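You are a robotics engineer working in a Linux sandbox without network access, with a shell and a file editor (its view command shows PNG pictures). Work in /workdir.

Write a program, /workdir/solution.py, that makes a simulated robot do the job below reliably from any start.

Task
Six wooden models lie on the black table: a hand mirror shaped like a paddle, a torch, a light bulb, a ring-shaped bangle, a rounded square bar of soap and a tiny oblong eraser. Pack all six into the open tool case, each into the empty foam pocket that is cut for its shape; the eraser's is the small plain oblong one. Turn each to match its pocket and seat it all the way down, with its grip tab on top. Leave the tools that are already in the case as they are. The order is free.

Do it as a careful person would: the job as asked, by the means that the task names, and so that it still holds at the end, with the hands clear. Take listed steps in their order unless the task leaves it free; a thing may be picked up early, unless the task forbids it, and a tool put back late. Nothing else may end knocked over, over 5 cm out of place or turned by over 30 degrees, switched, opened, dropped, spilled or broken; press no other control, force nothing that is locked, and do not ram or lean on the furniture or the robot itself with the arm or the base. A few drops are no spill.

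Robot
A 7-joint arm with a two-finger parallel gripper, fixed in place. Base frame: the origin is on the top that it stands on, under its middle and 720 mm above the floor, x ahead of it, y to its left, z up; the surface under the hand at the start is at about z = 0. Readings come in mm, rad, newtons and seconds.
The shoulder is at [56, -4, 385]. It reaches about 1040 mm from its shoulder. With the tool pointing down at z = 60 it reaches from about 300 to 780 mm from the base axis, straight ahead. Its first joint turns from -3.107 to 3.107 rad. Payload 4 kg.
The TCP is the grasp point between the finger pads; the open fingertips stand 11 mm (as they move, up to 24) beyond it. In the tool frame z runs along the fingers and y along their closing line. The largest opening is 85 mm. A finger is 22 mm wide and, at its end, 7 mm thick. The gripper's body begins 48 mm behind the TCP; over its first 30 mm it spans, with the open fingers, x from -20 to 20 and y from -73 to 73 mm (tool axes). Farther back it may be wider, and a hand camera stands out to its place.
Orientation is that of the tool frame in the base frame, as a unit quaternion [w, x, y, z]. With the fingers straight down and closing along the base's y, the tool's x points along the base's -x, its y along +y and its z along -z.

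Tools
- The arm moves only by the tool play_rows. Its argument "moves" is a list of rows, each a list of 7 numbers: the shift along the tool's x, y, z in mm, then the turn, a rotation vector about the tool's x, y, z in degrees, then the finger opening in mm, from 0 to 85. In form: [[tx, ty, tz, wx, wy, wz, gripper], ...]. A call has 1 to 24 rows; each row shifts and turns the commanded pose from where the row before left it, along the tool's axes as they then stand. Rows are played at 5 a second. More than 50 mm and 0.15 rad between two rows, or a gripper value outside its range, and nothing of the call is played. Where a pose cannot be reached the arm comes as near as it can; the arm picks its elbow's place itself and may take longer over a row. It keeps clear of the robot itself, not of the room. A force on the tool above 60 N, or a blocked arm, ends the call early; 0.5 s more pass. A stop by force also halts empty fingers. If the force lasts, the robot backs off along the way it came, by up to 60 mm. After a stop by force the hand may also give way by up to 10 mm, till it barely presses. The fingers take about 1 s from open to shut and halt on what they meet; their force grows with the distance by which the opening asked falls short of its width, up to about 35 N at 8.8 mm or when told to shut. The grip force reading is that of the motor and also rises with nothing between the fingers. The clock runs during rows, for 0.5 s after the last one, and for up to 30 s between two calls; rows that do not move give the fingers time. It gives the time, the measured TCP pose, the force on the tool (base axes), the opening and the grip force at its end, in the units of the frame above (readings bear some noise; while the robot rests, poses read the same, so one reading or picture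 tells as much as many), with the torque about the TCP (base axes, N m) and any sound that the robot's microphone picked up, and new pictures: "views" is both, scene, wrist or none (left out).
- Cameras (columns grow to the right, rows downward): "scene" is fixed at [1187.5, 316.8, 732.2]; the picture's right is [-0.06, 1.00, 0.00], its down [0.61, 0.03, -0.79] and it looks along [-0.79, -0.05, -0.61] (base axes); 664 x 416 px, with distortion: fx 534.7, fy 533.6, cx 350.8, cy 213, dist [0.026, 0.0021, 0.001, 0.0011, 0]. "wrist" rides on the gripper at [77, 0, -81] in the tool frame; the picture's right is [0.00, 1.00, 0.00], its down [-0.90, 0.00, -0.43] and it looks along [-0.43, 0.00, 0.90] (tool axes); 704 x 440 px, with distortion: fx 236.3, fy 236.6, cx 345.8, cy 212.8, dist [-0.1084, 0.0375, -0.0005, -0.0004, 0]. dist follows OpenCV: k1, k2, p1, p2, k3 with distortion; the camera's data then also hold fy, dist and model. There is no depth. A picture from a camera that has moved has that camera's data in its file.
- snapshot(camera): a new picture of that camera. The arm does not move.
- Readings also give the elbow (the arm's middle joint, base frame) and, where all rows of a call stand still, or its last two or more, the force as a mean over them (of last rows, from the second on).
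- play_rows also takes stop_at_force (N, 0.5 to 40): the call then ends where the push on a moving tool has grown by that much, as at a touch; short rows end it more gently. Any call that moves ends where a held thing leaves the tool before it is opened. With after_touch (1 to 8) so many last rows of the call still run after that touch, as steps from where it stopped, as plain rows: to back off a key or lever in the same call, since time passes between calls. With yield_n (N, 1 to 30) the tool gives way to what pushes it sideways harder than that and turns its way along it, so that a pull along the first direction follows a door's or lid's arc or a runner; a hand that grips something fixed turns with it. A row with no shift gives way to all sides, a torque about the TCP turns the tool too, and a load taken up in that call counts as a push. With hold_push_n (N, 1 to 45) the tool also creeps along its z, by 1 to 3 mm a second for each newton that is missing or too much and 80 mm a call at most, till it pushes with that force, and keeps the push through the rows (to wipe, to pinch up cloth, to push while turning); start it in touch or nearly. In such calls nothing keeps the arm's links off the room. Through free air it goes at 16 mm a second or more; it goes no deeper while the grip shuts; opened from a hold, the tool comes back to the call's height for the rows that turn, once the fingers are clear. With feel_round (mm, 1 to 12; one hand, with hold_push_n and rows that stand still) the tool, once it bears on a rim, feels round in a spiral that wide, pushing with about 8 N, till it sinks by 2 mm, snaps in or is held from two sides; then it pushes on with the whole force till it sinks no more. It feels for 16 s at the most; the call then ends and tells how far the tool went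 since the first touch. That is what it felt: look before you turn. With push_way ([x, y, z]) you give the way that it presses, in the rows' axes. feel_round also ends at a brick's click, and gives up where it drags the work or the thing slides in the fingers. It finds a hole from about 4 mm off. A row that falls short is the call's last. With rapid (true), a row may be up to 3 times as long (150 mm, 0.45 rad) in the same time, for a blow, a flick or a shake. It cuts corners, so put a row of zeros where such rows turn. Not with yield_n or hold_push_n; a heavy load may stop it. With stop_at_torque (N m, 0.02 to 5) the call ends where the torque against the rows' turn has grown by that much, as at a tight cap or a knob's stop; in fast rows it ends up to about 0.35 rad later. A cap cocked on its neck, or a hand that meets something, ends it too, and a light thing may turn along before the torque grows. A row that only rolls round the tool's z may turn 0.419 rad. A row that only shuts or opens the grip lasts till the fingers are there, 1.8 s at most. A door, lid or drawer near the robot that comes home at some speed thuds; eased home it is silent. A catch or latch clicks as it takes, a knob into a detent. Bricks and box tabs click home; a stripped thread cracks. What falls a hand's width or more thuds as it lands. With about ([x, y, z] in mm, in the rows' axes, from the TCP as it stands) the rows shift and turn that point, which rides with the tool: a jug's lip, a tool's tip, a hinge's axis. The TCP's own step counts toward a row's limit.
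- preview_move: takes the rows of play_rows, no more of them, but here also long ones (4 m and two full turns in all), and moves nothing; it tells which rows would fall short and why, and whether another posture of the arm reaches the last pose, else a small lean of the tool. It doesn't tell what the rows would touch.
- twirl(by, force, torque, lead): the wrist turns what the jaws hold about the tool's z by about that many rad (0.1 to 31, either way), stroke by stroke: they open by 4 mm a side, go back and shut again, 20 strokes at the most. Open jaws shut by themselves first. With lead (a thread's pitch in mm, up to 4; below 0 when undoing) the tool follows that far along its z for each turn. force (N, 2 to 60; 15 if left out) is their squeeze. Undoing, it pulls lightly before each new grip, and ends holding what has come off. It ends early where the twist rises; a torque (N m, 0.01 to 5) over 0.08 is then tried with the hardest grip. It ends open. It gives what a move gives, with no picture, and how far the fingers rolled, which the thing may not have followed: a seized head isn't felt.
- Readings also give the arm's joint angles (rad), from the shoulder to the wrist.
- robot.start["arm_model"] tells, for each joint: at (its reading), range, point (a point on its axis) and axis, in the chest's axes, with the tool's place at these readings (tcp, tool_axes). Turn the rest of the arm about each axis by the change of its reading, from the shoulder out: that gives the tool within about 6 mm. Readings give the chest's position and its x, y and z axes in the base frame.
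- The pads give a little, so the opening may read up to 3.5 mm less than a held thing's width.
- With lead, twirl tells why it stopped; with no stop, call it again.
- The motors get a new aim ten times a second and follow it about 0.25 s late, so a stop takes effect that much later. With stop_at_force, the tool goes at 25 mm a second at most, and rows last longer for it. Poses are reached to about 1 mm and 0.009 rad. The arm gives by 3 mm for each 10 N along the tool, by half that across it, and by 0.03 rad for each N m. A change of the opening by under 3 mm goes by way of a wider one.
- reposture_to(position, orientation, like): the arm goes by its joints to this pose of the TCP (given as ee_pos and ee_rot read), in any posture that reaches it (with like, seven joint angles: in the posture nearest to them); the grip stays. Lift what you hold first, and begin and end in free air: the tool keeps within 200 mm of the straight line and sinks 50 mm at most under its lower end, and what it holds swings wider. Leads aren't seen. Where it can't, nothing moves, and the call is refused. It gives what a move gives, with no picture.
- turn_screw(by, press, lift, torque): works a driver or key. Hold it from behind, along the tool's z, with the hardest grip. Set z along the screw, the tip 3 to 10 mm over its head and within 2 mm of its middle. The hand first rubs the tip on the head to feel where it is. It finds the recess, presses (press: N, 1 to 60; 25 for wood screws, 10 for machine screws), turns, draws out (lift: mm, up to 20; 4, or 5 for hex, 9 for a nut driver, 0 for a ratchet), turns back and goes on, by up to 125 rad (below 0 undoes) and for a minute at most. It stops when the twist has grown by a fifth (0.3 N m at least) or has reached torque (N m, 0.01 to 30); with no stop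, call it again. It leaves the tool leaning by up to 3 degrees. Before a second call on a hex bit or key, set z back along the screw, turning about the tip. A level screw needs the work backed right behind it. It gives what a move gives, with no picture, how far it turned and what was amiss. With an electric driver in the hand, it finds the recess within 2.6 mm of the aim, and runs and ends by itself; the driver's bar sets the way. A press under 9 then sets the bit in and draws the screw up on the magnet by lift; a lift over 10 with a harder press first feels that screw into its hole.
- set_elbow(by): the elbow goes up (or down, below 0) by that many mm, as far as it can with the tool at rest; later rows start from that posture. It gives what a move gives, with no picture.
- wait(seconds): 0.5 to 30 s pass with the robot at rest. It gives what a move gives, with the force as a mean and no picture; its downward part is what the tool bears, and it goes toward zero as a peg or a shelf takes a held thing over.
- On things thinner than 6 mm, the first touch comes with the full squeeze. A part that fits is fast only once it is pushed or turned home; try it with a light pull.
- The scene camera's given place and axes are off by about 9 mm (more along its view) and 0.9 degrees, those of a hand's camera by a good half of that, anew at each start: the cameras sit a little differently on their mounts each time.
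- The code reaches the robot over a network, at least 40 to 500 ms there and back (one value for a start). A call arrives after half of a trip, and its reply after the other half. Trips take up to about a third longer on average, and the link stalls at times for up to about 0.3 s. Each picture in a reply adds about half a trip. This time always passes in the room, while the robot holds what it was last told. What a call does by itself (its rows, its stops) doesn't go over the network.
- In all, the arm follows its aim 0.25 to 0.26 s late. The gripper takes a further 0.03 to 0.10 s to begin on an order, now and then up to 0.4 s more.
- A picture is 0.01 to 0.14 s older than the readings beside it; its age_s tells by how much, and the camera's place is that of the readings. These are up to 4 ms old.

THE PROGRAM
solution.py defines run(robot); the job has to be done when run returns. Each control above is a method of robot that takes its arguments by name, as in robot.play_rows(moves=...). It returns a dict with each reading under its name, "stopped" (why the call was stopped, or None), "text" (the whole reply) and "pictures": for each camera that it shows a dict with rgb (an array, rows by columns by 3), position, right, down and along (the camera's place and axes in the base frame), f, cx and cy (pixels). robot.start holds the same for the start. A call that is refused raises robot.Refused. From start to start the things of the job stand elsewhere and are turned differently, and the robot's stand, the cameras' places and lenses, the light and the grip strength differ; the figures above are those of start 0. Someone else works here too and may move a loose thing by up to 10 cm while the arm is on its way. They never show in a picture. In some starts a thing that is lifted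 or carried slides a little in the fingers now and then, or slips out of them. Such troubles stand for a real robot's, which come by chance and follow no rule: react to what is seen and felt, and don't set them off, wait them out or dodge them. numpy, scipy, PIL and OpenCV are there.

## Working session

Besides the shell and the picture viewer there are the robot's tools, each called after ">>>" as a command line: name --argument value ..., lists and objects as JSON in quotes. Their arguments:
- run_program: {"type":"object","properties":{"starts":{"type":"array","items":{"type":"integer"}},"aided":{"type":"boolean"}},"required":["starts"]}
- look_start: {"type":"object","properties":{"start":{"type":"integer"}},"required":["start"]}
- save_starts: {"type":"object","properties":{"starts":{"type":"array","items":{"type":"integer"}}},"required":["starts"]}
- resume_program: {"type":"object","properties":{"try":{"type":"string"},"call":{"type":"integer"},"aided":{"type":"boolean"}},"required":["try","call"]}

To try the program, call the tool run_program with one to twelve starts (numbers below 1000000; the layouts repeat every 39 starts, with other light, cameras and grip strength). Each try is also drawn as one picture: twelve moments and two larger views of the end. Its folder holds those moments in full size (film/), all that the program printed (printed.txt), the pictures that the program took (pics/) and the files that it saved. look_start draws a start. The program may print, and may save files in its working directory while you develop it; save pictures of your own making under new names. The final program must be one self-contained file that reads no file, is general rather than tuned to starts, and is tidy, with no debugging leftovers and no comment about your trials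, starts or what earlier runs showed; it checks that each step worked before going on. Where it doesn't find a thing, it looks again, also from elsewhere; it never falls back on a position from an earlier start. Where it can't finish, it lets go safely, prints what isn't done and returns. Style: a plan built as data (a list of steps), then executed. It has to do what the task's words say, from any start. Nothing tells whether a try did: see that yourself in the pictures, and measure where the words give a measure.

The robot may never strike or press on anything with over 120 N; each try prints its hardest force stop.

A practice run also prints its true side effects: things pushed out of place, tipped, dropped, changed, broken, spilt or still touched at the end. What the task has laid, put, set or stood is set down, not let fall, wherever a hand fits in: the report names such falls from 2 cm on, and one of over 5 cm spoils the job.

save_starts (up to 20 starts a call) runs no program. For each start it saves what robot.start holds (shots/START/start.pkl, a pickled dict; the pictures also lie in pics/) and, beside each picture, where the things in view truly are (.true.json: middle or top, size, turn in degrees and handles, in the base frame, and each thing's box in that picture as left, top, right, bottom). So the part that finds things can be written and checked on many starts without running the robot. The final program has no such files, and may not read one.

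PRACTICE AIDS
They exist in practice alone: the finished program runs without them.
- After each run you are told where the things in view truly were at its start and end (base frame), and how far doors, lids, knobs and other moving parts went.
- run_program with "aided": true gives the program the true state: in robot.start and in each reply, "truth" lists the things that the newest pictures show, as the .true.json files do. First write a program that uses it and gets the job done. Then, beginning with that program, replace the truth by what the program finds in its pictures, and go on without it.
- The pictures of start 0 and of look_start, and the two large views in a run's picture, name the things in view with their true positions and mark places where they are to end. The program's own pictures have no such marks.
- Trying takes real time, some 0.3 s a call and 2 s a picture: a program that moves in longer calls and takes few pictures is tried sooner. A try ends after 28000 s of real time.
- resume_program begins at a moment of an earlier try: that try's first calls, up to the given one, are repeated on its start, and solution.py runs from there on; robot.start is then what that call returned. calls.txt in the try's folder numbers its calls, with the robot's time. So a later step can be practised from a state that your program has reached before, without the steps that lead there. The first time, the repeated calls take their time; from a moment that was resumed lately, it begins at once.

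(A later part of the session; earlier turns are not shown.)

```bash
cd /workdir/dev; wc -l src/*; cat src/a_head.py; cat src/f_job.py
```

```text
  108 src/a_head.py
  222 src/b_shapes.py
  486 src/c_vision.py
  243 src/d_arm.py
  387 src/e_plan.py
  453 src/f_job.py
 1899 total
"""Pack six wooden models into the foam pockets of a tool case.

Lengths are in mm and angles in rad. A pose is a 4 x 4 matrix. The case's frame has its origin
on the table below the foam, x along the hinge and y from the lid towards the latches.
"""
import itertools
from contextlib import suppress
from copy import copy
from dataclasses import dataclass, replace
from functools import cache, cached_property, partial

import cv2
import numpy as np
from numpy.linalg import inv as inverse
from scipy.sparse.csgraph import dijkstra
from scipy.spatial import ConvexHull
from scipy.spatial.transform import Rotation


class Setback(Exception):
    """A step did not work."""


class DeadEnd(Setback):
    """A step cannot work as things stand."""


# ---------------------------------------------------------------------------------- geometry

def pose(shift=(0, 0, 0), turn=(0, 0, 0)):
    """The pose with this origin and this rotation vector or matrix."""
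    result = np.eye(4)
    result[:3, :3] = turn if np.ndim(turn) == 2 else cv2.Rodrigues(np.array(turn, float))[0]
    result[:3, 3] = shift
    return result


def flat_pose(x, y, yaw, z=0.0):
    return pose((x, y, z), (0, 0, yaw))


def apply(frame, points):
    return np.asarray(points, float) @ frame[:3, :3].T + frame[:3, 3]


def carry(frames, points):
    """The same points in each of many frames."""
    return points @ frames[:, :3, :3].transpose(0, 2, 1) + frames[:, None, :3, 3]


def shifted(frame, shift):
    return pose(shift) @ frame


def raised(frame, height):
    return shifted(frame, (0, 0, height))


def turned_about(point, turn):
    """The motion that turns by this rotation vector about a point."""
    return pose(point, turn) @ pose(-np.asarray(point))


def turn_vector(matrix):
    return Rotation.from_matrix(matrix[..., :3, :3]).as_rotvec()


def turn_onto(a, b):
    """The rotation vector that takes one direction to another."""
    return Rotation.align_vectors([b], [a])[0].as_rotvec()


def yaw_of(frame):
    return np.arctan2(frame[1, 0], frame[0, 0])


def tilt_of(frame):
    return np.arccos(np.clip(frame[2, 2], -1, 1))


def length(vectors):
    return np.linalg.norm(vectors, axis=-1)


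def unit(vectors):
    vectors = np.asarray(vectors, float)
    return vectors / np.maximum(length(vectors), 1e-9)[..., None]


def difference(a, b):
    """Distance and angle between two poses."""
    return length(a[:3, 3] - b[:3, 3]), length(turn_vector(inverse(a) @ b))


def box_distance(points, low, high):
    """Signed distance from an axis-aligned box."""
    outside = np.array([np.maximum(low[k] - points[..., k], points[..., k] - high[k]) for k in range(3)])
    return np.sqrt((np.maximum(outside, 0) ** 2).sum(0)) + np.minimum(outside.max(0), 0)


def rod_distance(points, a, b, radius):
    a, along = np.asarray(a, float), np.subtract(b, a)
    share = np.clip((points - a) @ along / (along @ along), 0, 1)
    return length(points - a - share[..., None] * along) - radius


TOOL_DOWN = pose(turn=(0, np.pi, 0))


# --------------------------------------------------------------------------------- the robot

class Arm:
    """Drives the robot and keeps its latest reading."""

    STILL = [0.0] * 6

    def __init__(self, robot):
        self.robot, self.reading = robot, robot.start
        self.aim, self.opening = self.tool, 85      # what the tool and the fingers were last told
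        self.kinematics = Kinematics(robot.start)
        self.given_mount = inverse(self.tool) @ picture_pose(robot.start["pictures"]["wrist"])
        self.camera = Camera(self.given_mount)

    @property
    def tool(self):
        return tool_pose(self.reading)

    @property
    def joints(self):
        return np.array(self.reading["joint angles"])

    @property
    def gap(self):
        return self.reading["finger_gap"]

    def note(self, reading):
        self.reading = reading
        if reading["stopped"]:
            self.aim = self.tool
        return not reading["stopped"]

    def play(self, rows, **options):
        """Plays rows with the fingers as last told; True if nothing stopped them."""
        moves = [[*map(float, row), float(self.opening)] for row in rows]
        return self.note(self.robot.play_rows(moves=moves, **options))

    def set_fingers(self, opening):
        if opening != self.opening:
            self.opening = min(opening, 85)
            self.play([self.STILL] * 2)

    def glide(self, target, step=8, **options):
        """Moves the tool straight to a pose, by this many mm a row; True if nothing stopped it."""
        way, self.aim = inverse(self.aim) @ target, target
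        shift, turn = way[:3, 3], turn_vector(way)
        count = 1 + int(max(length(shift), 150 * length(turn)) / step)
        track = [pose(share * shift, share * turn) for share in np.linspace(0, 1, count + 1)]
        moves = [inverse(a) @ b for a, b in itertools.pairwise(track)]
        rows = [[*move[:3, 3], *np.degrees(turn_vector(move))] for move in moves] + [self.STILL]
        return all(self.play(rows[k:k + 24], **options) for k in range(0, len(rows), 24))

    def swing(self, joints, halvings=2):
        """Goes a short way by the joints, in parts if the robot refuses the whole; True if nothing stopped it."""
        tool = self.kinematics.forward(joints[None])[0][0]
        orientation = np.roll(Rotation.from_matrix(tool[:3, :3]).as_quat(), 1)
        try:
            reading = self.robot.reposture_to(position=tool[:3, 3].tolist(), orientation=orientation.tolist(),
                                              like=joints.tolist())
        except self.robot.Refused:
            if not halvings:
                return self.glide(tool, 15)
            return all(self.swing(goal, halvings - 1) for goal in ((self.joints + joints) / 2, joints))
        self.aim = tool
        return self.note(reading)

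    def wrist_view(self):
        self.play([self.STILL], views="wrist")
        picture = self.reading["pictures"]["wrist"]
        carrier = pose(self.reading["ee_pos"], picture_pose(picture)[:3, :3] @ self.given_mount[:3, :3].T)
        return View(picture, self.camera, carrier, self.gap)

    def scene_view(self):
        picture = self.robot.snapshot(camera="scene")["pictures"]["scene"]
        return View(picture, Camera(np.eye(4)), picture_pose(picture))


# ----------------------------------------------------------------------------------- the job

# Places to look at, in the case's frame.
FOAM_MIDDLE = (20, 40, FOAM_TOP)
TABLE_SPOTS = [(60, 560, 0), (-40, 430, 0), (-250, 580, 0), (-470, 330, 0)]
OUTER_SPOTS = [(-520, 650, 0), (-500, 120, 0), (-200, 780, 0), (180, 760, 0), (240, 380, 0), (-200, 330, 0)]
UNDER_CASE = [(-170, 250, 0), (130, 250, 0)]
NUDGES = [(0, 0), (0, 0), (2, 0), (-2, 0), (0, 2), (0, -2)]


class Job:
    """The steps of the job. Each raises Setback if it has not worked."""

    def __init__(self, robot):
        self.arm = Arm(robot)
        self.planner = Planner(self.arm.kinematics)
        self.room = self.load = self.transfer = self.way_back = None
        self.close_views = []
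        self.lost_at = {}
        self.failed = {shape: [] for shape in SHAPES}

    # Moving and looking

    def travel(self, goals, replans=3):
        """Goes to the first of these postures to which there is a clear route."""
        routes = (self.planner.route(self.room, self.arm.joints, goal, self.arm.gap, self.load) for goal in goals)
        route = next((route for route in routes if route is not None), None)
        if route is None:
            raise Setback("the arm finds no clear way")
        for start, end in itertools.pairwise(route):
            for joints in np.linspace(start, end, 2 + int(np.abs(end - start).max() / 0.8))[1:]:
                self.check_move(self.arm.swing(joints))
                if replans and np.abs(self.arm.joints - joints).max() > 0.25:
                    return self.travel(goals, replans - 1)

    def check_move(self, finished):
        if self.load and self.arm.gap < min(1.0, self.transfer.grip.width - 4):
            shape, self.load = self.load.shape, None
            self.lost_at[shape] = self.arm.tool[:3, 3]
            raise Setback("it slipped out of the fingers")
        if not finished:
            raise Setback(f"the arm was stopped ({self.arm.reading['stopped']})")

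    def look(self, point, distance, slants, earlier=(), margin=25):
        """The earlier views and, for each slant from the vertical, a new one of the point."""
        views = list(earlier)
        for slant in slants:
            self.travel(self.planner.viewpoints(self.room, self.arm.joints, self.arm.camera.mount, point,
                                                distance, slant, views, margin)[:60:5])
            views.append(self.arm.wrist_view())
        return views

    def take_stock(self, views, level, wanted, worst_lie):
        """Finds the wanted models in the views, and others that have plainly left their places."""
        for shape, frame in self.room.models.items():
            if shape not in wanted and not level and frame[2, 3] < 100:
                fit = judge(views, partial(shape_edges, shape), frame, self.room)
                if fit.seen > 0.8 and fit.score < 0.3:
                    wanted = [*wanted, shape]
        found = find_models(wanted, views, self.room, level, worst_lie)
        self.room.models.update(found)
        return found

    def missing(self):
        return [shape for shape in SHAPES if shape not in self.room.models]

    def unpacked(self):
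        return [shape for shape in SHAPES if not (self.room and self.room.is_seated(shape))]

    # Finding the case and the models

    def spot_case(self):
        """Finds the case roughly; failing that, raises and turns the hand so that both cameras see anew."""
        case = find_case(self.arm.wrist_view(), self.arm.scene_view())
        if case is None:
            turn = flat_pose(0, 0, np.copysign(2, self.arm.joints[6]))
            self.arm.glide(raised(self.arm.aim, 40) @ turn, stop_at_force=8)
            raise Setback("the case is not in sight")
        self.room = Room(case, doubt=30)

    def free_arm(self):
        """Draws the arm away from anything that it stands close to."""
        self.arm.set_fingers(85)
        self.check_move(self.arm.swing(self.planner.way_out(self.room, self.arm.joints)))

    def measure_case(self):
        """Measures the case from several sides, and with it the hand camera's mount and colour cast."""
        views = self.look(apply(self.room.case, FOAM_MIDDLE), 380, [0.25], margin=40)
        case, match = spot_case(views[0], self.room.case, 100, np.radians(np.arange(-6, 7, 1.5)), 4)[0]
        if match < 0.35:
            raise Setback("the hand's camera does not find the case")
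        self.room = Room(case)
        views = self.look(apply(self.room.case, FOAM_MIDDLE), 290, [0.55, 0.15, 0.55], views, margin=40)
        foam = apply(self.room.case, grid((-300, 195), (330, 240), 10, FOAM_TOP))
        red, _, blue = np.median(np.vstack([sample(view.rgb, view.project(foam))[view.shows(foam)]
                                            for view in views]), 0)
        self.arm.camera.blue_gain = red / blue
        for view in views:
            view.develop()
        for reaches in ((16, 14, 12, 10, 8), (8, 6, 6, 4), (4, 3, 2, 2)):
            fit = fit_case(views, self.room.case, (10, 10, 5, 0.01, 0.01, 0.05), reaches, self.unpacked(),
                           mount_spread=(5, 5, 6, 0.01, 0.01, 0.01))
            self.room.case = fit.frame
        if fit.score < GOOD_FIT:
            self.arm.camera.mount = self.arm.given_mount
            raise Setback("the pockets do not match the pictures")

    def survey_table(self):
        views = []
        for count, spot in enumerate(TABLE_SPOTS + OUTER_SPOTS, 1):
            views += self.look(apply(self.room.table, spot), 430, [0.3], views[-1:])[-1:]
            if count >= len(TABLE_SPOTS) and count % 2 == 0:
                self.take_stock(views, 0, self.missing(), UPRIGHT)
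                self.take_stock(views, 0, self.missing(), TIPPED)
                if not self.missing():
                    return

    def search(self, shape):
        """Looks for a model that is not where it was: near there first, then everywhere."""
        points = list(apply(self.room.case, [*TABLE_SPOTS, FOAM_MIDDLE, *OUTER_SPOTS]))
        if shape in self.lost_at:
            last = self.lost_at[shape]
            points = [last, *sorted(points, key=lambda point: length((point - last)[:2]))]
        from_above = [(point, [0.25, 0.5]) for point in points]
        from_low = [(point, [0.9, 1.0]) for point in apply(self.room.table, UNDER_CASE)]
        for point, slants in from_above + from_low:
            if shape in self.room.models:
                return
            self.arm.set_fingers(85)
            level = self.room.level_under(point)
            with suppress(Setback):
                self.take_stock(self.look((*point[:2], level), 370, slants), level, [shape], ASKEW)
        if shape not in self.room.models:
            raise DeadEnd("it is nowhere to be seen")

    def inspect(self, shape):
        """Measures a model from close by."""
        point = self.lost_at[shape] = apply(self.room.models[shape], shape.centre)
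        self.arm.set_fingers(85)
        self.close_views = []
        for slants in ([0.5, 0.6], [0.3]):
            self.close_views = self.look(point, 185 + 0.4 * shape.radius, slants, self.close_views)
            found = self.take_stock(self.close_views, self.room.level_under(point), [shape], ASKEW)
            if shape in found and tilt_of(found[shape]) < 0.15:
                return
        if shape not in found:
            del self.room.models[shape]
            raise Setback("it is no longer where it was")

    # Moving one model

    def choose_grip(self, shape):
        if self.room.is_covered(shape):
            raise DeadEnd("another model lies over its pocket")
        self.transfer = next(filter(None, self.planner.transfers(self.room, shape, self.failed[shape])), None)
        if not self.transfer:
            self.draw_out(shape)
            raise Setback("it had to be drawn into the open first")
        self.failed[shape].append(self.transfer.grip)       # till it has served

    def draw_out(self, shape):
        """Draws a model that cannot be gripped along with the shut fingers."""
        ready, tool, way = next(self.planner.drags(self.room, shape), [None] * 3)
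        if ready is None:
            raise DeadEnd("it cannot be reached")
        self.arm.set_fingers(0)
        self.travel([ready])
        self.arm.glide(tool, 4, stop_at_force=15)
        self.arm.glide(shifted(self.arm.aim, way), 4, stop_at_force=12)
        self.room.models[shape] = shifted(self.room.models[shape], (self.arm.tool - tool)[:3, 3] * (1, 1, 0))
        self.check_move(self.arm.glide(self.arm.aim @ STANDOFF, stop_at_force=15))

    def approach(self, shape):
        """Brings the open fingers in front of the model and sees that it is still there."""
        self.arm.set_fingers(self.transfer.grip.opening)
        self.travel([self.transfer.ready])
        views = [view.clear_of(self.room.without(shape)) for view in (self.arm.wrist_view(), *self.close_views)]
        frame = self.room.models[shape]
        fit = fit_model(shape, views[:1], frame, self.room, SLIDING)
        away = length(apply(fit.frame, shape.centre) - apply(frame, shape.centre))
        if fit.seen > 0.2 and (fit.score < 0.4 or away > 5 and fit.score > GOOD_FIT):
            raise Setback("it has been moved")
        self.room.models[shape] = fit_model(shape, views, frame, self.room).frame

    def grasp(self, shape):
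        grip = self.transfer.grip
        target = self.room.models[shape] @ grip.reach
        self.check_move(self.arm.glide(target, 5, stop_at_force=12) or difference(self.arm.tool, target)[0] < 4)
        miss = (inverse(target) @ self.arm.tool)[:3, 3] * (1, 0, 1)
        self.arm.set_fingers(0)
        if not max(grip.width - 6, 1) < self.arm.gap < grip.width + 4:
            width = self.arm.gap
            self.arm.set_fingers(grip.opening)
            raise Setback(f"the fingers shut to {width:.0f} mm instead of {grip.width:.0f} mm")
        self.load = Load(shape, grip.hold @ pose(miss), grip.hold @ pose(miss))

    def lift(self, shape):
        tool, shifts = self.arm.tool, self.transfer.escape
        below = shifted(self.room.models.pop(shape), shifts[-1] * (1, 1, 0))
        self.way_back = None
        for shift in shifts if shifts[-1][:2].any() else shifts[-1:]:
            self.check_move(self.arm.glide(shifted(tool, shift)))
        below = below @ self.transfer.grip.reach @ inverse(self.transfer.grip.hold)
        self.way_back = replace(self.transfer, goal=inverse(self.room.case) @ below, hover=self.arm.joints)
        self.measure_load()
        if difference(self.load.hold, self.transfer.grip.hold)[0] > 7:
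            raise Setback("it has slid in the fingers")

    def measure_load(self):
        """Sees how the model sits in the fingers; returns the rest of the view."""
        view, load = self.arm.wrist_view(), self.load
        self.check_move(True)
        fit, slid = fit_held_model(load.shape, view.clear_of(self.room), view.carrier @ inverse(load.settled),
                                   self.room)
        load.hold = inverse(fit.frame) @ view.carrier
        if slid:
            load.settled = load.hold
        view.free &= ~view.cover(load.shape.parts, fit.frame)
        return view

    def carry(self, shape):
        self.travel([self.transfer.hover])

    def tool_over_goal(self, height):
        return raised(self.room.case @ self.transfer.goal @ self.load.hold, height)

    def track_case(self, views):
        """Corrects the case's pose by the pockets that these views show."""
        fit = fit_case(views, self.room.case, (1, 1, 0.2, 5e-4, 5e-4, 0.003), (6, 4, 3), self.unpacked())
        if fit.score < 0.4 and fit.seen > 0.1:
            case, _ = spot_case(views[0], self.room.case, 110, np.radians(np.arange(-21, 22, 1.5)), 4)[0]
            fit = fit_case(views, case, (8, 8, 0.2, 5e-4, 5e-4, 0.03), (12, 8, 6, 4, 3), self.unpacked())
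        if fit.score > GOOD_FIT:
            self.room.move_case(fit.frame)

    def align(self, height):
        """Brings the model this high over its goal, measuring it and the pockets in the same pictures."""
        views = []
        for _ in range(3):
            views.append(self.measure_load())
            if self.transfer.goal[2, 3] > 100:
                self.track_case(views)
            target = self.tool_over_goal(height)
            close = np.less(difference(self.arm.tool, target), (3, 0.04)).all()
            self.arm.glide(target, 5, stop_at_force=8)
            self.check_move(True)
            if close:
                return

    def lower(self, nudge):
        """Lowers the model till it stands; returns how far that is above its goal."""
        seated = shifted(self.tool_over_goal(0), self.room.case[:3, :2] @ nudge)
        if any(nudge):
            self.arm.glide(raised(seated, self.arm.aim[2, 3] - seated[2, 3]))
        if self.arm.glide(raised(seated, 8), 2, stop_at_force=5):
            self.arm.glide(raised(seated, -12), 1, stop_at_force=5)
        self.check_move(True)
        return self.arm.tool[2, 3] - seated[2, 3]

    def set_down(self, shape):
        """Sets the model down, afresh if it stops short; well inside its pocket it needs no third try."""
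        depth = rise_over(shape, self.transfer.goal) - HOVER
        for count, nudge in enumerate(NUDGES):
            self.align(depth + 8)
            if self.lower(nudge) < (max(0.55 * depth, 10) if count else 5.5):
                return
            rise = self.tool_over_goal(depth + 12)[2, 3] - self.arm.aim[2, 3]
            self.check_move(self.arm.glide(raised(self.arm.aim, max(rise, 5))))
        raise Setback("it does not go all the way down")

    def release(self, shape):
        """Opens the fingers and draws them up along their pads."""
        frame = self.room.models[shape] = self.arm.tool @ inverse(self.load.hold)
        self.load = None
        self.arm.set_fingers(self.transfer.grip.width + 14)
        closing = self.arm.tool[:3, 1]
        upward = unit((0, 0, 1) - closing[2] * closing)
        self.check_move(self.arm.glide(shifted(self.arm.tool, rise_over(shape, frame) * upward)))

    def confirm(self, shape):
        """Sees from two sides how the model has come to lie."""
        frame = self.room.models[shape]
        self.failed[shape].clear()
        if frame[2, 3] > 100:
            self.arm.set_fingers(85)
            views = self.look(apply(frame, shape.centre), 200, [0.5], [self.arm.wrist_view()])
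            fit = fit_model(shape, [view.clear_of(self.room.without(shape)) for view in views], frame, self.room)
            self.room.models[shape] = fit.frame
            if fit.score < GOOD_FIT:
                self.lost_at[shape] = self.room.models.pop(shape)[:3, 3]
            if not self.room.is_seated(shape):
                raise Setback("it is not all the way down in its pocket")

    def recover(self):
        """After a setback: sets down what is held, if possible where it came from, and backs away."""
        if self.load and self.way_back:
            self.transfer, self.way_back = self.way_back, None
            with suppress(Setback):
                self.check_move(self.arm.glide(raised(self.arm.aim, 30), stop_at_force=10))
                self.carry(self.load.shape)
        if self.load:
            drop = self.arm.tool[2, 3] - self.room.level_under(self.arm.tool[:3, 3])
            self.arm.glide(raised(self.arm.aim, -drop), 2, stop_at_force=5)
            self.release(self.load.shape)
        elif self.room and self.room.clearance(self.arm.tool[None], hand_balls(85))[0] < 10:
            ways_out = np.array([self.arm.aim @ STANDOFF, raised(self.arm.aim, 55), self.arm.aim])
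            self.arm.glide(ways_out[self.room.clearance(ways_out, hand_balls(85)).argmax()], stop_at_force=10)

    # Finishing

    def review(self):
        """Looks over the case; a model that is not as it was left counts as unpacked again."""
        self.arm.set_fingers(85)
        views = self.look(apply(self.room.case, FOAM_MIDDLE), 300, [0.15, 0.45])
        for shape in set(SHAPES) - set(self.unpacked()):
            fit = fit_model(shape, views, self.room.models[shape], self.room)
            if fit.score < GOOD_FIT or np.greater(difference(fit.frame, self.room.models[shape]), (6, 0.15)).any():
                with suppress(Setback):
                    self.confirm(shape)

    def withdraw(self):
        self.look(apply(self.room.case, (0, 200, FOAM_TOP)), 380, [0.2], margin=60)


# ---------------------------------------------------------------------------------- the plan

@dataclass
class Task:
    name: str
    steps: list
    shape: Shape = None         # the model that the steps pack
    attempts: int = 3
    essential: bool = False     # nothing can follow if it fails


MOVE_MODEL = [Job.search, Job.inspect, Job.choose_grip, Job.approach, Job.grasp, Job.lift, Job.carry,
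              Job.set_down, Job.release, Job.confirm]
PACKING = [Task(f"pack the {shape.name}", MOVE_MODEL, shape, attempts=16) for shape in SHAPES]
PLAN = [
    Task("find the case", [Job.spot_case, Job.free_arm, Job.measure_case], essential=True),
    Task("survey the table", [Job.survey_table]),
    *PACKING,
    Task("check the case", [Job.review]),
    *PACKING,                   # whatever is still not in its pocket
    Task("withdraw", [Job.withdraw]),
]


def perform(job, task):
    """Goes through a task's steps, afresh after each setback; True once it is done."""
    subject = [task.shape] if task.shape else []
    for _ in range(task.attempts):
        try:
            for step in task.steps:
                if task.shape and step is not Job.confirm and job.room.is_seated(task.shape):
                    return True
                step(job, *subject)
            if not task.shape or job.room.is_seated(task.shape):
                return True
        except Exception as setback:
            print(f"{task.name}: {setback}")
            with suppress(Exception):
                job.recover()
            if isinstance(setback, DeadEnd) and task.shape:
                break
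    return False


def run(robot):
    job = Job(robot)
    for task in PLAN:
        if not perform(job, task) and task.essential:
            break
    left = [shape.name for shape in job.unpacked()]
    print(f"Not packed: {', '.join(left)}." if left else "All six models are in their pockets.")
```

View /workdir/runs/027_start70/pics/000_scene.png

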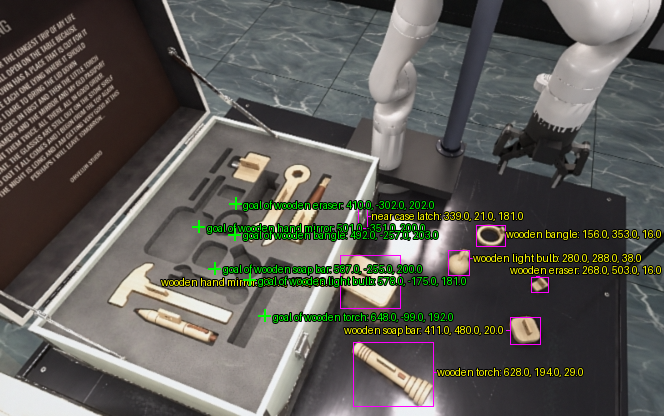

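```bash
cd /workdir/dev; cat src/e_plan.py
```

```text
# ---------------------------------------------------------------------------------- planning

STANDOFF = pose((0, 0, -55))    # from a grip back to where the hand takes its last look
HOVER = 45                      # height of a carried model over the foam or table before it is lowered


@dataclass(eq=False)
class Grip:
    hold: np.ndarray            # the tool's pose in the model's frame once the fingers are shut
    reach: np.ndarray           # the same before that; it differs where shutting turns the model
    width: float
    opening: float
    cost: float
    packs: bool = False         # whether it is true and deep enough to seat the model with
    firm: bool = True           # whether it is deep enough to turn the model over with


@dataclass
class Transfer:
    """How a model gets from where it lies to its pocket, or to a better place on the table."""
    grip: Grip
    ready: np.ndarray           # posture before the grip
    escape: list                # shifts that lift the model clear
    goal: np.ndarray            # the model's pose at the end, in the case's frame
    hover: np.ndarray           # posture over the goal


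def tab_grips(shape):
    """Grips across and along the tab, leaning about the closing line."""
    long, thick, _ = shape.tab_size
    full = min(14.5, (shape.seat @ shape.tab)[2, 3] - FOAM_TOP - 1.5)
    overhang = shape.centre[0] - shape.tab[0, 3]
    balance = np.clip(overhang, min(11 - long / 2, 0), max(long / 2 - 11, 0))
    kinds = [(full, 0), (8, 0), (full, 0.3), (full, -0.3), (full, 0.6), (full, -0.6)]
    for quarter, lean, (depth, twist) in itertools.product(range(4), np.radians(np.arange(-60, 61, 5)), kinds):
        lengthwise, sunk = quarter % 2, depth - 11 * abs(np.sin(lean))
        if sunk < 2 or lengthwise and twist:
            continue
        width, along = (long, 0) if lengthwise else (thick, balance)
        middle = shape.tab @ flat_pose(along, 0, quarter * np.pi / 2) @ TOOL_DOWN
        hold = (middle @ pose((0, 0, 0.7 * sunk), (0, lean, 0))
                @ pose((0, 0, 0.3 * sunk / np.cos(lean) - fingertip(width))))
        lever = 0 if lengthwise else abs(overhang - balance)
        cost = (1.2 * lengthwise + 0.09 * lever + (1.5 if lean > 0 else 3) * lean ** 2 + 4 * abs(twist)
                + 0.5 * (full - depth))
        # A model that hangs off the side of the pads may swing, which a leaning hand's camera cannot see.
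        packs = (depth, twist) == kinds[0] and -0.62 < lean < (0.2 if lever > 8 else 1.1)
        yield Grip(hold, turned_about(middle[:3, 3], (0, 0, twist)) @ hold, width, width + 26 + 25 * abs(twist),
                   cost, packs)


def body_grips(shape):
    """Grips from all round on the body and the ends of the tab, for a model that does not stand upright."""
    depths, pitch = ((7, 2), 5) if shape.axle is None else ((7,), 15)
    ends = [(apply(shape.tab, (0, 0, -below)), shape.tab[:3, 0], shape.tab_size[0]) for below in (0, 5)]
    for (middle, way, width), depth, lean in [*itertools.product(shape.pinches, depths, range(0, 360, pitch)),
                                              *itertools.product(ends, (3, 0.5), range(0, 360, 5))]:
        for side in (0, np.pi):
            hold = (pose(middle, turn_onto((0, 1, 0), way)) @ pose(turn=(0, np.radians(lean), 0))
                    @ pose((0, 0, depth - fingertip(width)), (0, 0, side)))
            yield Grip(hold, hold, width, width + 14, 6.5 - 0.3 * depth, firm=depth > 1)


def rough_grips(shape, frame):
    """Level grips across the middle of a model as it lies, whatever its faces are like there."""
    probes = np.array(list(itertools.product((-12, 0, 12), np.arange(-46, 47, 2), np.arange(0, -36, -5))))
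    middle = apply(frame, shape.centre)
    height = middle[2] - apply(frame, shape.corners)[:, 2].min()
    for yaw, lean in np.radians(list(itertools.product(range(0, 360, 15), (-45, -30, -15, 0, 15, 30, 45, 55, 65)))):
        back = max((2.5 + 11 * abs(np.sin(lean)) - height), -2)
        tips = inverse(frame) @ pose(middle + (0, 0, back), (0, 0, yaw)) @ pose(turn=(0, np.pi + lean, 0))
        inside = probes[shape.close_distance(apply(tips, probes)) < 0.5, 1]
        if len(inside) and 8 < (width := np.ptp(inside) + 1) < 72:
            hold = tips @ pose((0, (inside.min() + inside.max()) / 2, -fingertip(width)))
            yield Grip(hold, hold, width, width + 12, 6 + 0.05 * width)


def touches(shape, frame, way):
    """Tool poses in which shut fingers take a model along this way, and their costs.

    At best the fingertips stand behind a part of it; else they press lightly on its top.
    """
    def space(tools):
        return (shape.close_distance(carry(inverse(frame) @ tools, balls[:, :3])) - balls[:, 3]).min(1)

    corners, balls, step = apply(frame, shape.corners), hand_balls(0), 8 * unit(way)
    low, high = corners.min(0), corners.max(0)
    spots = np.vstack([grid(low - 9, high + 9, 3, z) for z in np.arange(low[2] + 7, high[2] + 7, 3)])
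    now, later = (shape.close_distance(apply(inverse(frame), spots + shift)) for shift in (0, step - (0, 0, 5)))
    spots = np.random.default_rng(0).permutation(spots[(now > 5) & (now < 8) & (later < now - 4)])[:50]
    leans = [(0, lean, 0) for lean in (-35, 0, 30, 50, 65, 75)] + [(lean, 0, 0) for lean in (-55, 55)]
    turns = np.array([flat_pose(0, 0, yaw) @ pose(turn=lean) @ TOOL_DOWN
                      @ pose((7 * np.sign(lean[1]), 4 * np.sign(lean[0]), 4 - fingertip(0)))
                      for yaw in np.radians(np.arange(0, 360, 30)) for lean in np.radians(leans)])
    spots = np.repeat(spots, len(turns), 0)
    tools = np.array([shifted(turn, spot) for spot, turn in zip(spots, itertools.cycle(turns))])
    before, after = space(tools), space(shifted(tools, step))
    good = (before > 0.5) & ((after < -2) | (space(raised(tools, -5)) < before - 4))
    tools[:, 2, 3] -= (before + 4) * (after > -2)
    costs = 0.1 * length(np.cross(spots - apply(frame, shape.centre), unit(way))) + 0.6 * (after - before)
    return tools[good], costs[good]


@cache
def grips_on(shape):
    """All grips in which only the pads touch the model."""
    def fits(grip):
        balls = hand_balls(grip.width + 3)
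        return (shape.close_distance(apply(grip.hold, balls[:, :3])) > balls[:, 3] - 1.5).all()

    return list(filter(fits, [*tab_grips(shape), *body_grips(shape)]))


def clears_table(frame, grip, margin):
    """Whether the hand, open or shut, stays above the table with this grip on a model that lies so."""
    up = (frame @ grip.hold)[2]
    return up[2] < -0.2 and all((balls[:, :3] @ up[:3] + up[3] - balls[:, 3]).min() > margin
                                for balls in map(hand_balls, (grip.width, grip.opening)))


@cache
def stages(shape):
    """The poses in which a model can be let go on the table, best first.

    Each comes with the grips that suit it, and those among them that lead on to a better pose.
    """
    steady = [rest for rest in shape.rests if apply(rest, shape.centre)[2] < shape.centre[2] + 22]
    result, useful = [], {grip: 0 for grip in grips_on(shape) if grip.packs}
    for frame in [steady[0], *shape.tilts, *steady[1:]]:
        grips = [grip for grip in grips_on(shape) if grip.firm and clears_table(frame, grip, 3.5)]
        stays = any(frame is rest for rest in steady)
        onward = {grip: cost for grip, cost in useful.items() if stays and clears_table(frame, grip, 1)}
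        if onward or not stays:
            result.append((frame, set(grips), onward))
            useful = dict.fromkeys(grips, 3 * tilt_of(frame)) | useful
    return result


def rise_over(shape, frame):
    """How far a model is lifted from where it lies or is to lie."""
    lowest = apply(frame, shape.corners)[:, 2].min()
    return HOVER + (max(FOAM_TOP - lowest, 0) if lowest > 100 else 0)


class Planner:
    """Chooses postures, routes, viewpoints and grips."""

    JOINT_WEIGHTS = np.array([1, 1, 0.8, 0.8, 0.6, 0.6, 0.4])

    def __init__(self, kinematics):
        self.kinematics = kinematics

    def effort(self, a, b):
        return length((a - b) * self.JOINT_WEIGHTS)

    def route(self, room, start, goal, gap, load=None):
        """Postures from start to goal, such that even moves of the joints between them hit nothing."""
        nodes = np.vstack([start, goal, self.waypoints(start, goal)])
        ends, at_ends = self.margins(room, nodes[:2], gap, load)

        def free(joints):
            # A tight place at either end may be left and entered, on a way that widens.
            places, margins = self.margins(room, joints, gap, load)
            away = length(places[:, None] - ends)[..., None]
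            wanted = np.minimum((at_ends - (2, 6, 0.2, 25) + (0.08, 0.4, 0, 0) * away).min(1), (22, 95, 0.8, 220))
            return (margins > wanted).all(1)

        nodes = np.vstack([nodes[:2], nodes[2:][free(nodes[2:])]])
        stops = self.kinematics.forward(nodes)[0][:, :3, 3] * (1, 1, 2) * bool(load)    # a load stays low and near
        costs, checked = self.effort(nodes[:, None], nodes) + length(stops[:, None] - stops) / 500 + 0.2, set()
        while len(checked) < 400:
            totals, following = dijkstra(costs, indices=1, return_predecessors=True)
            if np.isinf(totals[0]):
                break
            path = [0]
            while path[-1] != 1:
                path.append(following[path[-1]])
            for a, b in set(itertools.pairwise(path)) - checked:
                checked.add((a, b))
                if not free(np.linspace(nodes[a], nodes[b], 7 + int(self.effort(nodes[a], nodes[b]) / 0.03))).all():
                    costs[a, b] = costs[b, a] = np.inf
                    costs[[a, b]] += 0.002 * len(checked)       # so that other waypoints get their turn
                    break
            else:
                return nodes[path]
        return None

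    def way_out(self, room, joints):
        """A posture with room to spare, on the way along which the clearance grows fastest."""
        steps = 0.04 * unit(list(itertools.product(*[(0, 1, -1)] * 4, *[(0,)] * 3)))
        for _ in range(12):
            clearance = self.margins(room, joints + steps, 85, None)[1][:, 0]
            if clearance[0] < 25:
                joints = joints + steps[clearance.argmax()]
        return joints

    def waypoints(self, start, goal):
        """Postures above and beside the direct way."""
        seeds = np.linspace(start, goal, 4)
        tools = self.kinematics.forward(seeds)[0]
        targets = np.array([shifted(tool, (x, y, z)) for tool in tools
                            for x, y in ((0, 0), (90, 0), (-90, 0), (0, 90), (0, -90))
                            for z in (tools[[0, -1], 2, 3].max() - tool[2, 3], 40, 130, 250, 380)])
        joints, _ = self.kinematics.follow(np.repeat(seeds, len(targets) // len(seeds), 0), targets)
        reared = [seeds - angle * np.eye(7)[1] for angle in (0.15, 0.35, 0.6)]
        high = [seeds * (1, 0, 0, 0, 1, 1, 1) + (0, q2, 0, q4, 0, 0, 0) for q2, q4 in ((0.3, 1.3), (-0.1, 1.5))]
        # With the upper arm erect, the elbow can change sides while the hand stays where it is.
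        bearings = np.linspace(*np.arctan2(tools[[0, -1], 1, 3], tools[[0, -1], 0, 3]), len(seeds))
        erect = [(seed[0], 0, seed[0] - bearing, q4, 0, 1.5, seed[6])
                 for seed, bearing in zip(seeds, bearings) for q4 in (1.3, 1.6)]
        joints = np.vstack([joints, *reared, *high, erect])
        return joints[self.kinematics.slack(joints) > 0.02]

    def margins(self, room, joints, gap, load):
        """The tool's places, each with its clearance and height, and how level and far from an edge a load is."""
        tools, balls = self.kinematics.forward(joints)[0], hand_balls(gap, load)
        clearance = np.minimum(room.clearance(tools, balls), self.kinematics.link_clearance(joints, room))
        height = (carry(tools, balls[:, :3])[..., 2] - balls[:, 3]).min(1)
        level = inside = np.ones(len(tools))
        if load:
            level, inside = tools[:, 2, :3] @ load.hold[2, :3], room.from_edges(tools[:, :3, 3])
        return tools[:, :3, 3], np.column_stack([clearance, height, level, inside])

    def viewpoints(self, room, joints, mount, point, distance, slant, earlier, margin):
        """Postures that show a point from about this distance and slant, unlike earlier views; best first."""
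        sight = np.array([-np.sin(0.2), 0, np.cos(0.2)])
        turns = Rotation.from_euler("ZYX", list(itertools.product(
            np.radians(np.arange(0, 360, 22.5)), np.pi + np.array([-0.4, -0.1, 0.2, 0.5, 0.8, 1.05]),
            (-0.5, 0, 0.5)))).as_matrix()
        tools = np.array([pose(point - turn @ (mount[:3, 3] + distance * sight), turn) for turn in turns])
        tools = tools[room.clearance(tools, hand_balls(85)) > margin]
        rays = tools[:, :3, :3] @ sight
        around = point + prism(arc(0, 0, distance / 5, count=7), 0)
        costs = (3 * np.abs(np.arccos(np.clip(-rays[:, 2], -1, 1)) - slant)
                 + 6 * room.hides(carry(tools, mount[None, :3, 3]), around).mean(1))
        for view in earlier:
            costs += 2.5 * np.exp(-(length(rays - unit(point - view.eye[:3, 3])) / 0.55) ** 2)
            costs += 1.2 * np.exp(-length(tools[:, :3, 1] - view.carrier[:3, 1]) ** 2)
        postures, index = self.kinematics.postures(tools)
        costs = costs[index] + self.kinematics.strain(postures) + 0.5 * self.effort(postures, joints)
        clear = self.kinematics.link_clearance(postures, room) > margin
        return postures[clear][np.argsort(costs[clear])]

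    def stances(self, room, tools, backs, gaps, origins=None):
        """For each tool pose, the best posture at the pose from which the hand glides in, and its cost.

        With origins, the cost includes the way from these postures.
        """
        costs, best = np.full(len(tools), np.inf), np.zeros((len(tools), 7))
        clear = np.zeros(len(tools), bool)
        for gap in set(gaps):
            same = np.equal(gaps, gap)
            clear[same] = np.minimum(*(room.clearance(frames[same], hand_balls(gap))
                                       for frames in (tools, backs))) > 0
        outer, index = self.kinematics.postures(backs[clear])
        index = np.flatnonzero(clear)[index]
        inner, good = self.kinematics.follow(outer, tools[index])
        links = np.minimum(*(self.kinematics.link_clearance(joints, room) for joints in (inner, outer)))
        good &= (self.kinematics.slack(inner) > 0.03) & (links > 8)
        values = (np.maximum(self.kinematics.strain(inner), self.kinematics.strain(outer))
                  + 1.5 * ramp(links, 50, 8) ** 2 + 2 * ramp(room.clearance(tools, HAND_BALLS), 20, 0)[index] ** 2)
        if origins is not None:
            values += 0.6 * self.effort(origins[index], outer)
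        for k in np.flatnonzero(good):
            if values[k] < costs[index[k]]:
                costs[index[k]], best[index[k]] = values[k], outer[k]
        return costs, best

    def picks(self, room, frame, grips):
        tools = frame @ np.array([grip.reach for grip in grips])
        costs, postures = self.stances(room, tools, tools @ STANDOFF, [grip.opening for grip in grips])
        return costs + [grip.cost for grip in grips], postures

    def places(self, room, shape, goal, grips, origins=None):
        tools = room.case @ goal @ np.array([grip.hold for grip in grips])
        gaps = [grip.width + 14 for grip in grips]
        return self.stances(room, tools, raised(tools, rise_over(shape, goal)), gaps, origins)

    def escape(self, room, shape, frame, grip, posture):
        """Shifts that lift a gripped model, out from under the case if need be, and the posture after them."""
        tool, load = frame @ grip.reach, Load(shape, grip.hold)
        balls = hand_balls(grip.width, load)
        ways = prism(arc(0, 0, 1, count=13)[:-1], 0) @ room.case[:3, :3].T
        for span in (0, 25, 50, 80, 120, 170):
            options = []
            for way in span * ways[:12 if span else 1]:
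                shifts = [np.array([0, 0, 12]), way + (0, 0, 12), way + (0, 0, rise_over(shape, frame))]
                track = np.vstack([np.linspace(a, b, 6) for a, b in itertools.pairwise(shifts)])
                tools = np.array([shifted(tool, shift) for shift in track])
                clearance = room.clearance(tools, balls)
                overhead = room.from_things(apply(tool, load.points) + way + (0, 0, 140)).min()
                if overhead < 12 or clearance.min() < min(clearance[0], 6) - 1:
                    continue
                joints, reached = self.kinematics.follow(np.tile(posture, (len(tools), 1)), tools, 8)
                if (reached.all() and self.kinematics.slack(joints).min() > 0
                        and self.kinematics.link_clearance(joints, room).min() > 8):
                    options.append((min(overhead, 30) + clearance.mean(), shifts, joints[-1]))
            if options:
                return max(options, key=lambda option: option[0])[1:]
        return None, None

    def transfer(self, room, shape, frame, picks, goals):
        """The easiest way, if there is one, from a pick to a goal; both come with their costs."""
        if not picks:
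            return None
        costs, readies, grips = zip(*picks)
        options = []
        for goal, goal_cost in goals:
            more, hovers = self.places(room, shape, goal, grips, np.array(readies))
            options += [(cost, grip, ready, goal, hover)
                        for cost, grip, ready, hover in zip(more + costs + goal_cost, grips, readies, hovers)
                        if np.isfinite(cost)]
        for _, grip, ready, goal, hover in sorted(options, key=lambda option: option[0])[:12]:
            shifts, lifted = self.escape(room, shape, frame, grip, ready)
            if shifts and self.route(room, lifted, hover, grip.width, Load(shape, grip.hold)) is not None:
                return Transfer(grip, ready, shifts, goal, hover)
        return None

    def awkwardness(self, room, shape, spots):
        """A cost for places on the table: far from the arm's easy reach, hemmed in or near an edge."""
        space = np.minimum(*(room.from_things(spots + (0, 0, z)) for z in (10, 60)))
        return (np.abs(length(spots[:, :2] - self.kinematics.shoulder[:2]) - 540)
                - 2 * np.minimum(space, shape.radius + 70) - 2 * np.minimum(room.from_edges(spots), 280))

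    def free_places(self, room, shape, frame, stage):
        """Clear places on the table, the handiest first, each as the poses in which the model fits there."""
        spots = apply(room.table, grid((-520, 400), (220, 740), 40, 0).reshape(-1, 3))
        costs = self.awkwardness(room, shape, spots) + 0.3 * length(spots - frame[:3, 3])
        tried = []
        for spot in spots[np.argsort(costs)]:
            if all(length(spot - other) > 90 for other in tried):
                tried.append(spot)
                goals = np.array([pose(spot, (0, 0, yaw)) @ stage for yaw in np.radians(np.arange(0, 360, 30))])
                clear = room.from_things(carry(goals, shape.cloud)).min(1) > 30
                if clear.any():
                    yield inverse(room.case) @ goals[clear]

    def staging(self, room, shape, frame, picks, stage, onward):
        """A transfer to a place on the table where the onward grips, given with their costs, are in reach."""
        grips = sorted(onward, key=lambda grip: onward[grip] + grip.cost)[:24]
        later = [onward[grip] for grip in grips]
        for goals in itertools.islice(self.free_places(room, shape, frame, stage), 6 if picks else 0):
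            costs = [(self.picks(room, room.case @ goal, grips)[0] + later).min() if grips else 0 for goal in goals]
            if found := self.transfer(room, shape, frame, picks[:40], zip(goals, costs)):
                return found
        return None

    def possible_picks(self, room, frame, grips, failed):
        """Cost, posture and grip for the grips in reach, best first; a kind that keeps failing comes last."""
        def doubt(grip):
            alike = sum(np.trace(other.hold[:3, :3].T @ grip.hold[:3, :3]) > 1 + 2 * np.cos(0.5) for other in failed)
            return 3 * max(alike - 1, 0)

        grips = [grip for grip in grips if clears_table(frame, grip, 0.5)]
        picks = zip(*self.picks(room, frame, grips), grips) if grips else ()
        return sorted(((cost + doubt(grip), ready, grip) for cost, ready, grip in picks if np.isfinite(cost)),
                      key=lambda pick: pick[0])

    def transfers(self, room, shape, failed=()):
        """Straight to the pocket where one grip serves both ends; else to the table, as upright as can be."""
        frame, room = room.models[shape], room.without(shape)
        picks = self.possible_picks(room, frame, grips_on(shape), failed)
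        yield self.transfer(room, shape, frame, [pick for pick in picks if pick[2].packs],
                            [(seat, 0) for seat in shape.seats])
        for stage, suited, onward in stages(shape):
            if stage is shape.rests[0]:
                to_seat = np.min([self.places(room, shape, seat, onward)[0] for seat in shape.seats], axis=0)
                onward = dict(zip(onward, to_seat))
            yield self.staging(room, shape, frame, [pick for pick in picks if pick[2] in suited], stage, onward)
        picks += self.possible_picks(room, frame, rough_grips(shape, frame), failed)
        yield self.staging(room, shape, frame, picks, shape.on_table(frame[:3, :3]), {})

    def drags(self, room, shape):
        """Posture, tool pose and shift with which shut fingers can draw a model to a handier place."""
        frame, room = room.models[shape], room.without(shape)
        middle, cloud = apply(frame, shape.centre) * (1, 1, 0), apply(frame, shape.cloud)
        ways = prism(arc(0, 0, 70, count=17)[:-1], 0) @ room.table[:3, :3].T
        for way in ways[np.argsort(self.awkwardness(room, shape, middle + ways))[:8]]:
            space = room.from_things(np.linspace(cloud, cloud + way, 6)).min(1)
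            tools, costs = touches(shape, frame, way)
            if len(tools) and space.min() > min(space[0], 10) - 6:
                (before, readies), (after, _) = (self.stances(room, ends, ends @ STANDOFF, [0] * len(tools))
                                                 for ends in (tools, shifted(tools, way)))
                costs = costs + before + after
                if np.isfinite(costs.min()):
                    yield readies[costs.argmin()], tools[costs.argmin()], way
```

```bash
cd /workdir/dev; cat src/b_shapes.py | cut -c1-160
```

```text
# ------------------------------------------------------------- shapes of the models and foam

def arc(x, y, radii, first=0, last=360, count=25):
    angles = np.radians(np.linspace(first, last, count))
    return np.column_stack([np.cos(angles), np.sin(angles)]) * radii + (x, y)


def oblong(x0, x1, y0, y1, radius):
    """A rectangle with round corners, anticlockwise."""
    x0, x1, y0, y1 = x0 + radius, x1 - radius, y0 + radius, y1 - radius
    corners = [(x1, y1), (x0, y1), (x0, y0), (x1, y0)]
    return np.vstack([arc(x, y, radius, 90 * k, 90 * k + 90, 5) for k, (x, y) in enumerate(corners)])


def both_sides(half):
    """An outline from its half with positive y, listed towards negative x."""
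    half = np.array(half, float)
    return np.vstack([half, half[::-1] * (1, -1)])


def prism(outline, *heights):
    return np.array([(x, y, z) for z in heights for x, y in outline], float)


def block(low, high):
    return np.array(list(itertools.product(*zip(low, high))), float)


def slab(x0, x1, half_width, radius, height, bevel):
    """A plate with round corners, its edges bevelled by this inset and rise."""
    inset, rise = bevel
    inner = oblong(x0 + inset, x1 - inset, inset - half_width, half_width - inset, radius - inset)
    outer = oblong(x0, x1, -half_width, half_width, radius)
    return np.vstack([prism(outer, rise, height - rise), prism(inner, 0, height)])


def turned(*profile):
    """A solid round the x axis, from pairs of x and radius."""
    return np.array([(x, y, z) for x, radius in profile for y, z in arc(0, 0, radius)[:-1]])


@dataclass(eq=False)
class Shape:
    """A model, standing on z = 0 with its tab up and along x."""
    name: str
    body: list                  # convex parts, as their corners
    tab: np.ndarray             # pose of the middle of the tab's top
    tab_size: tuple             # length, thickness, height
    centre: tuple               # of its weight
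    pinches: list               # middle, direction and width of each place where the body can be gripped
    pocket: np.ndarray          # outline of its pocket
    seat: np.ndarray            # its pose in the case when packed
    symmetry: int = 1           # in how many turns it fits the pocket
    axle: np.ndarray = None     # frame whose x is the axis on which it can roll
    rolls: tuple = ()           # turns about that axis at which it comes to rest, at last on its tab

    @cached_property
    def parts(self):
        long, thick, high = self.tab_size
        return [*self.body, apply(self.tab, block((-long / 2, -thick / 2, -high), (long / 2, thick / 2, 0)))]

    @cached_property
    def corners(self):
        return np.vstack(self.parts)

    @cached_property
    def radius(self):
        return length(self.corners - self.centre).max()

    @cached_property
    def boxes(self):
        """A few boxes that hold all of it."""
        parts = self.parts if len(self.body) < 5 else [np.vstack(self.body), self.parts[-1]]
        return [(part.min(0), part.max(0)) for part in parts]

    @cached_property
    def cloud(self):
        """Points spread through its boxes."""
        return np.array([point for low, high in self.boxes for point in itertools.product(
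            *(np.linspace(a, b, 2 + int((b - a) / 30)) for a, b in zip(low, high)))])

    @cached_property
    def seats(self):
        return [self.seat @ flat_pose(0, 0, 2 * np.pi * k / self.symmetry) for k in range(self.symmetry)]

    def on_table(self, turn):
        """Its pose when it is turned like this and touches the table, its centre over the origin."""
        frame = pose(turn=turn)
        x, y, _ = apply(frame, self.centre)
        return shifted(frame, (-x, -y, -apply(frame, self.corners)[:, 2].min()))

    @cached_property
    def rests(self):
        """The poses in which it can lie on the table, upright first."""
        if self.axle is not None:
            turns = [side * roll * self.axle[:3, 0] for roll in self.rolls for side in (1, -1)]
        else:
            planes = ConvexHull(self.corners - self.centre).equations
            normals, heights = planes[:, :3], -planes[:, 3]
            stable = (((normals * heights[:, None]) @ normals.T - heights).max(1) < 0.01) & (heights < 60)
            downs = [(0, 0, -1)]
            for down in normals[stable][np.argsort(heights[stable])]:
                if np.dot(downs, down).max() < 0.9:
                    downs.append(down)
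            turns = sorted((turn_onto(down, downs[0]) for down in downs[1:]), key=length)
        return [flat_pose(-self.centre[0], -self.centre[1], 0), *map(self.on_table, turns)]

    def at_rest(self, frame):
        """A tipped model's pose, set right on the table if it all but lies on a face or on its tab."""
        ups = [frame[:3, :3] @ rest[2, :3] for rest in self.rests[1 if self.axle is None else -2:]]
        turn, (x, y, z) = turn_onto(max(ups, key=lambda up: up[2]), (0, 0, 1)), apply(frame, self.centre)
        resting = shifted(self.on_table((pose(turn=turn) @ frame)[:3, :3]), (x, y, 0))
        return resting if length(turn) < 0.15 and abs(apply(resting, self.centre)[2] - z) < 3.5 else frame

    @cached_property
    def tilts(self):
        """The poses on an edge from which it settles upright by itself, the flattest first."""
        def height(turn):
            return apply(self.on_table(turn), self.centre)[2]

        turns = [tilt * axis for tilt in (0.25, 0.5, 0.75, 0.9, 1.1) for axis in prism(arc(0, 0, 1, 0, 270, 4), 0)]
        return [self.on_table(turn) for turn in turns if self.axle is None
                and height(turn) < min(self.centre[2] + 35, height(turn + 0.15 * unit(turn)) - 0.3)]

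    def distance(self, points):
        """Distance from its boxes."""
        return np.min([box_distance(points, *box) for box in self.boxes], axis=0)

    @cached_property
    def planes(self):
        return [np.unique(ConvexHull(part).equations.round(4), axis=0).T for part in self.parts]

    def close_distance(self, points):
        """Distance from the planes of its faces."""
        return np.min([(points @ faces[:3] + faces[3]).max(-1) for faces in self.planes], axis=0)


def pinches_round(axle, x, width):
    return [(apply(axle, (x, 0, 0)), axle[:3, 1:3] @ way, width) for way in arc(0, 0, 1, 0, 170, 18)]


def mirror_shape():
    body = [slab(-10.6, 129.7, 52.1, 18.4, 13, (1.8, 2.1)), slab(-129.8, 0, 9.2, 5, 12.7, (1.8, 2.1))]
    pocket = both_sides([*arc(112, 34, 21, 0, 90, 6), *arc(8, 34, 21, 90, 180, 6), (-13, 12),
                         *arc(-125, 4, 8, 90, 180, 4)])
    pinches = [((-32, 0, 6.4), (0, 1, 0), 18.4), *(((43, y, 6.5), (0, 0, 1), 13) for y in (-43, 43))]
    return Shape("mirror", body, tab=pose((42.8, 0, 35.4)), tab_size=(44, 7, 19.7), centre=(43, 0, 7),
                 pinches=pinches, pocket=pocket, seat=flat_pose(-6, -96.8, 0, 189))


def torch_shape():
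    axle = pose((0, 0, 22.7), (0, -0.065, 0))
    body = [apply(axle, turned((x, radius), (98.8, radius)))
            for x, radius in ((-97.6, 15.5), (50.1, 19.2), (63.7, 22.9), (77.5, 26.5))]
    pocket = both_sides([(102, 29.4), (73, 29.4), (43, 19.8), (-102, 19.8)])
    return Shape("torch", body, tab=axle @ pose((-11.1, 0, 33.8)), tab_size=(49.6, 7, 20), centre=(18, 0, 24),
                 pinches=pinches_round(axle, 31, 33), pocket=pocket, seat=flat_pose(142, 155.6, np.pi, 173),
                 axle=axle, rolls=(0.35, 1.4, 2.05))


def bulb_shape():
    axle = pose((-16.4, 0, 27.9), (0, 0.266, 0))
    body = [turned(*arc(0, 0, 28, 180, 60, 10), (25.1, 17.5)), turned((25.1, 17.5), (37.6, 12.8)),
            turned((37.6, 12.8), (55.2, 12.4), (61.7, 4))]
    pocket = both_sides([(47.5, 13), (44, 15.5), (20, 16.5), (12, 20), *arc(-17, 0, 31, 55, 180, 10)])
    return Shape("bulb", [apply(axle, part) for part in body], tab=pose((-4.3, 0, 72.5), (0, 0.231, 0)),
                 tab_size=(26, 7.5, 20), centre=(-9, 0, 27), pinches=pinches_round(axle, 0, 56), pocket=pocket,
                 seat=flat_pose(71, 79, np.radians(-128), 165), axle=axle, rolls=(0.5, 1, 1.5, 2))


def bangle_shape():
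    outer, inner = arc(0.2, 1.7, (33.9, 37.9)), arc(0.2, 1.7, (25.6, 29))
    body = [prism([*outer[k:k + 2], *inner[k:k + 2]], 0, 11.6) for k in range(len(outer) - 1)]
    body.append(prism(oblong(-13.8, 13.8, -39.3, -29, 3), 0, 11.6))
    pocket = np.array([*arc(0, 1.5, (36.7, 41), -62, 242), (-17, -39), (-13, -42.5), (13, -42.5), (17, -39)])
    pinches = [((*(a + b) / 2, 5.8), unit((*(a - b), 0)), length(a - b))
               for a, b in [(outer[0], outer[12]), *zip(outer[:13:3], inner[:13:3])]]
    return Shape("bangle", body, tab=pose((0, -32.4, 31)), tab_size=(11.5, 7.3, 18.7), centre=(0, -2, 7),
                 pinches=pinches, pocket=pocket, seat=flat_pose(-14, -2.1, np.radians(60), 191))


def soap_shape():
    return Shape("soap", [slab(-30.8, 30.8, 30.8, 17, 21.6, (4, 5.5))], tab=pose((0, 0, 38.8)),
                 tab_size=(35.6, 7, 19.9), centre=(0, 0, 12),
                 pinches=[((0, 0, 10.8), way, 61.6) for way in ((1, 0, 0), (0, 1, 0))],
                 pocket=oblong(-34, 34, -34, 34, 21), seat=flat_pose(80, -0.9, 0, 185), symmetry=4)


def eraser_shape():
    return Shape("eraser", [slab(-12.1, 12.1, 20, 4.7, 9.8, (2.5, 2.1))], tab=pose((0, 0, 30.9)),
                 tab_size=(22, 5.3, 21.1), centre=(0, 0, 8),
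                 pinches=[((0, 0, 5), (1, 0, 0), 24.2), ((0, 0, 5), (0, 1, 0), 40)],
                 pocket=oblong(-20, 20, -31.7, 31.7, 8), seat=flat_pose(-96, -46.9, 0, 193), symmetry=2)


SHAPES = [bulb_shape(), torch_shape(), mirror_shape(), soap_shape(), bangle_shape(), eraser_shape()]
FOAM_TOP = 209
FOAM = oblong(-314.5, 340.5, -221, 254, 1)
OTHER_POCKETS = [
    oblong(-235, -137.3, -137.6, -120.1, 4),
    oblong(-118.8, -40.4, -136.2, -120.5, 4),
    np.array([(-194.4, -5.6), (-64.8, -5.6), (-64.8, 37.4), (-96, 37.4), (-96, 54.6), (-163.2, 54.6),
              (-163.2, 37.4), (-194.4, 37.4)]),
    np.array([*arc(146.2, 105.3, 23.2, -57, 237, 15), *arc(146.2, -35, 24.5, 121, 243, 8), (140.5, -53),
              (140.5, -32), (151.9, -32), (151.9, -53), *arc(146.2, -35, 24.5, -63, 59, 8)]),
]
PACKED_TOOLS = [
    oblong(-241, -146, -74, -12, 5),
    oblong(-117, -15, 135, 175, 1),
    np.array([(-228, 148), (-117, 142), (-117, 168), (-228, 162)]),
    np.array([*arc(-211, 80.5, 32.5, 30, 330, 15), *arc(-12, 82.5, 34, 208, 335, 8), (-18, 69), (-26, 82.5),
              (-18, 96), *arc(-12, 82.5, 34, 25, 152, 8)]),
    np.array([(186.5, 116), (186.5, -85), (177, -105), (144, -103), (149, -121), (171, -133), (203, -138),
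              (251, -136), (251, -101), (212, -107), (212, 116)]),
    np.array([(237, 100), (237, -40), (246, -66), (257, -40), (257, 100)]),
]


def pocket_outline(shape):
    return apply(shape.seat, prism(shape.pocket, 0))[:, :2]
```

>>> save_starts --starts '[31,70]'

```text
shots/31: start.pkl, pics/000_scene.true.json, pics/000_wrist.true.json
shots/70: start.pkl, pics/000_scene.true.json, pics/000_wrist.true.json
```

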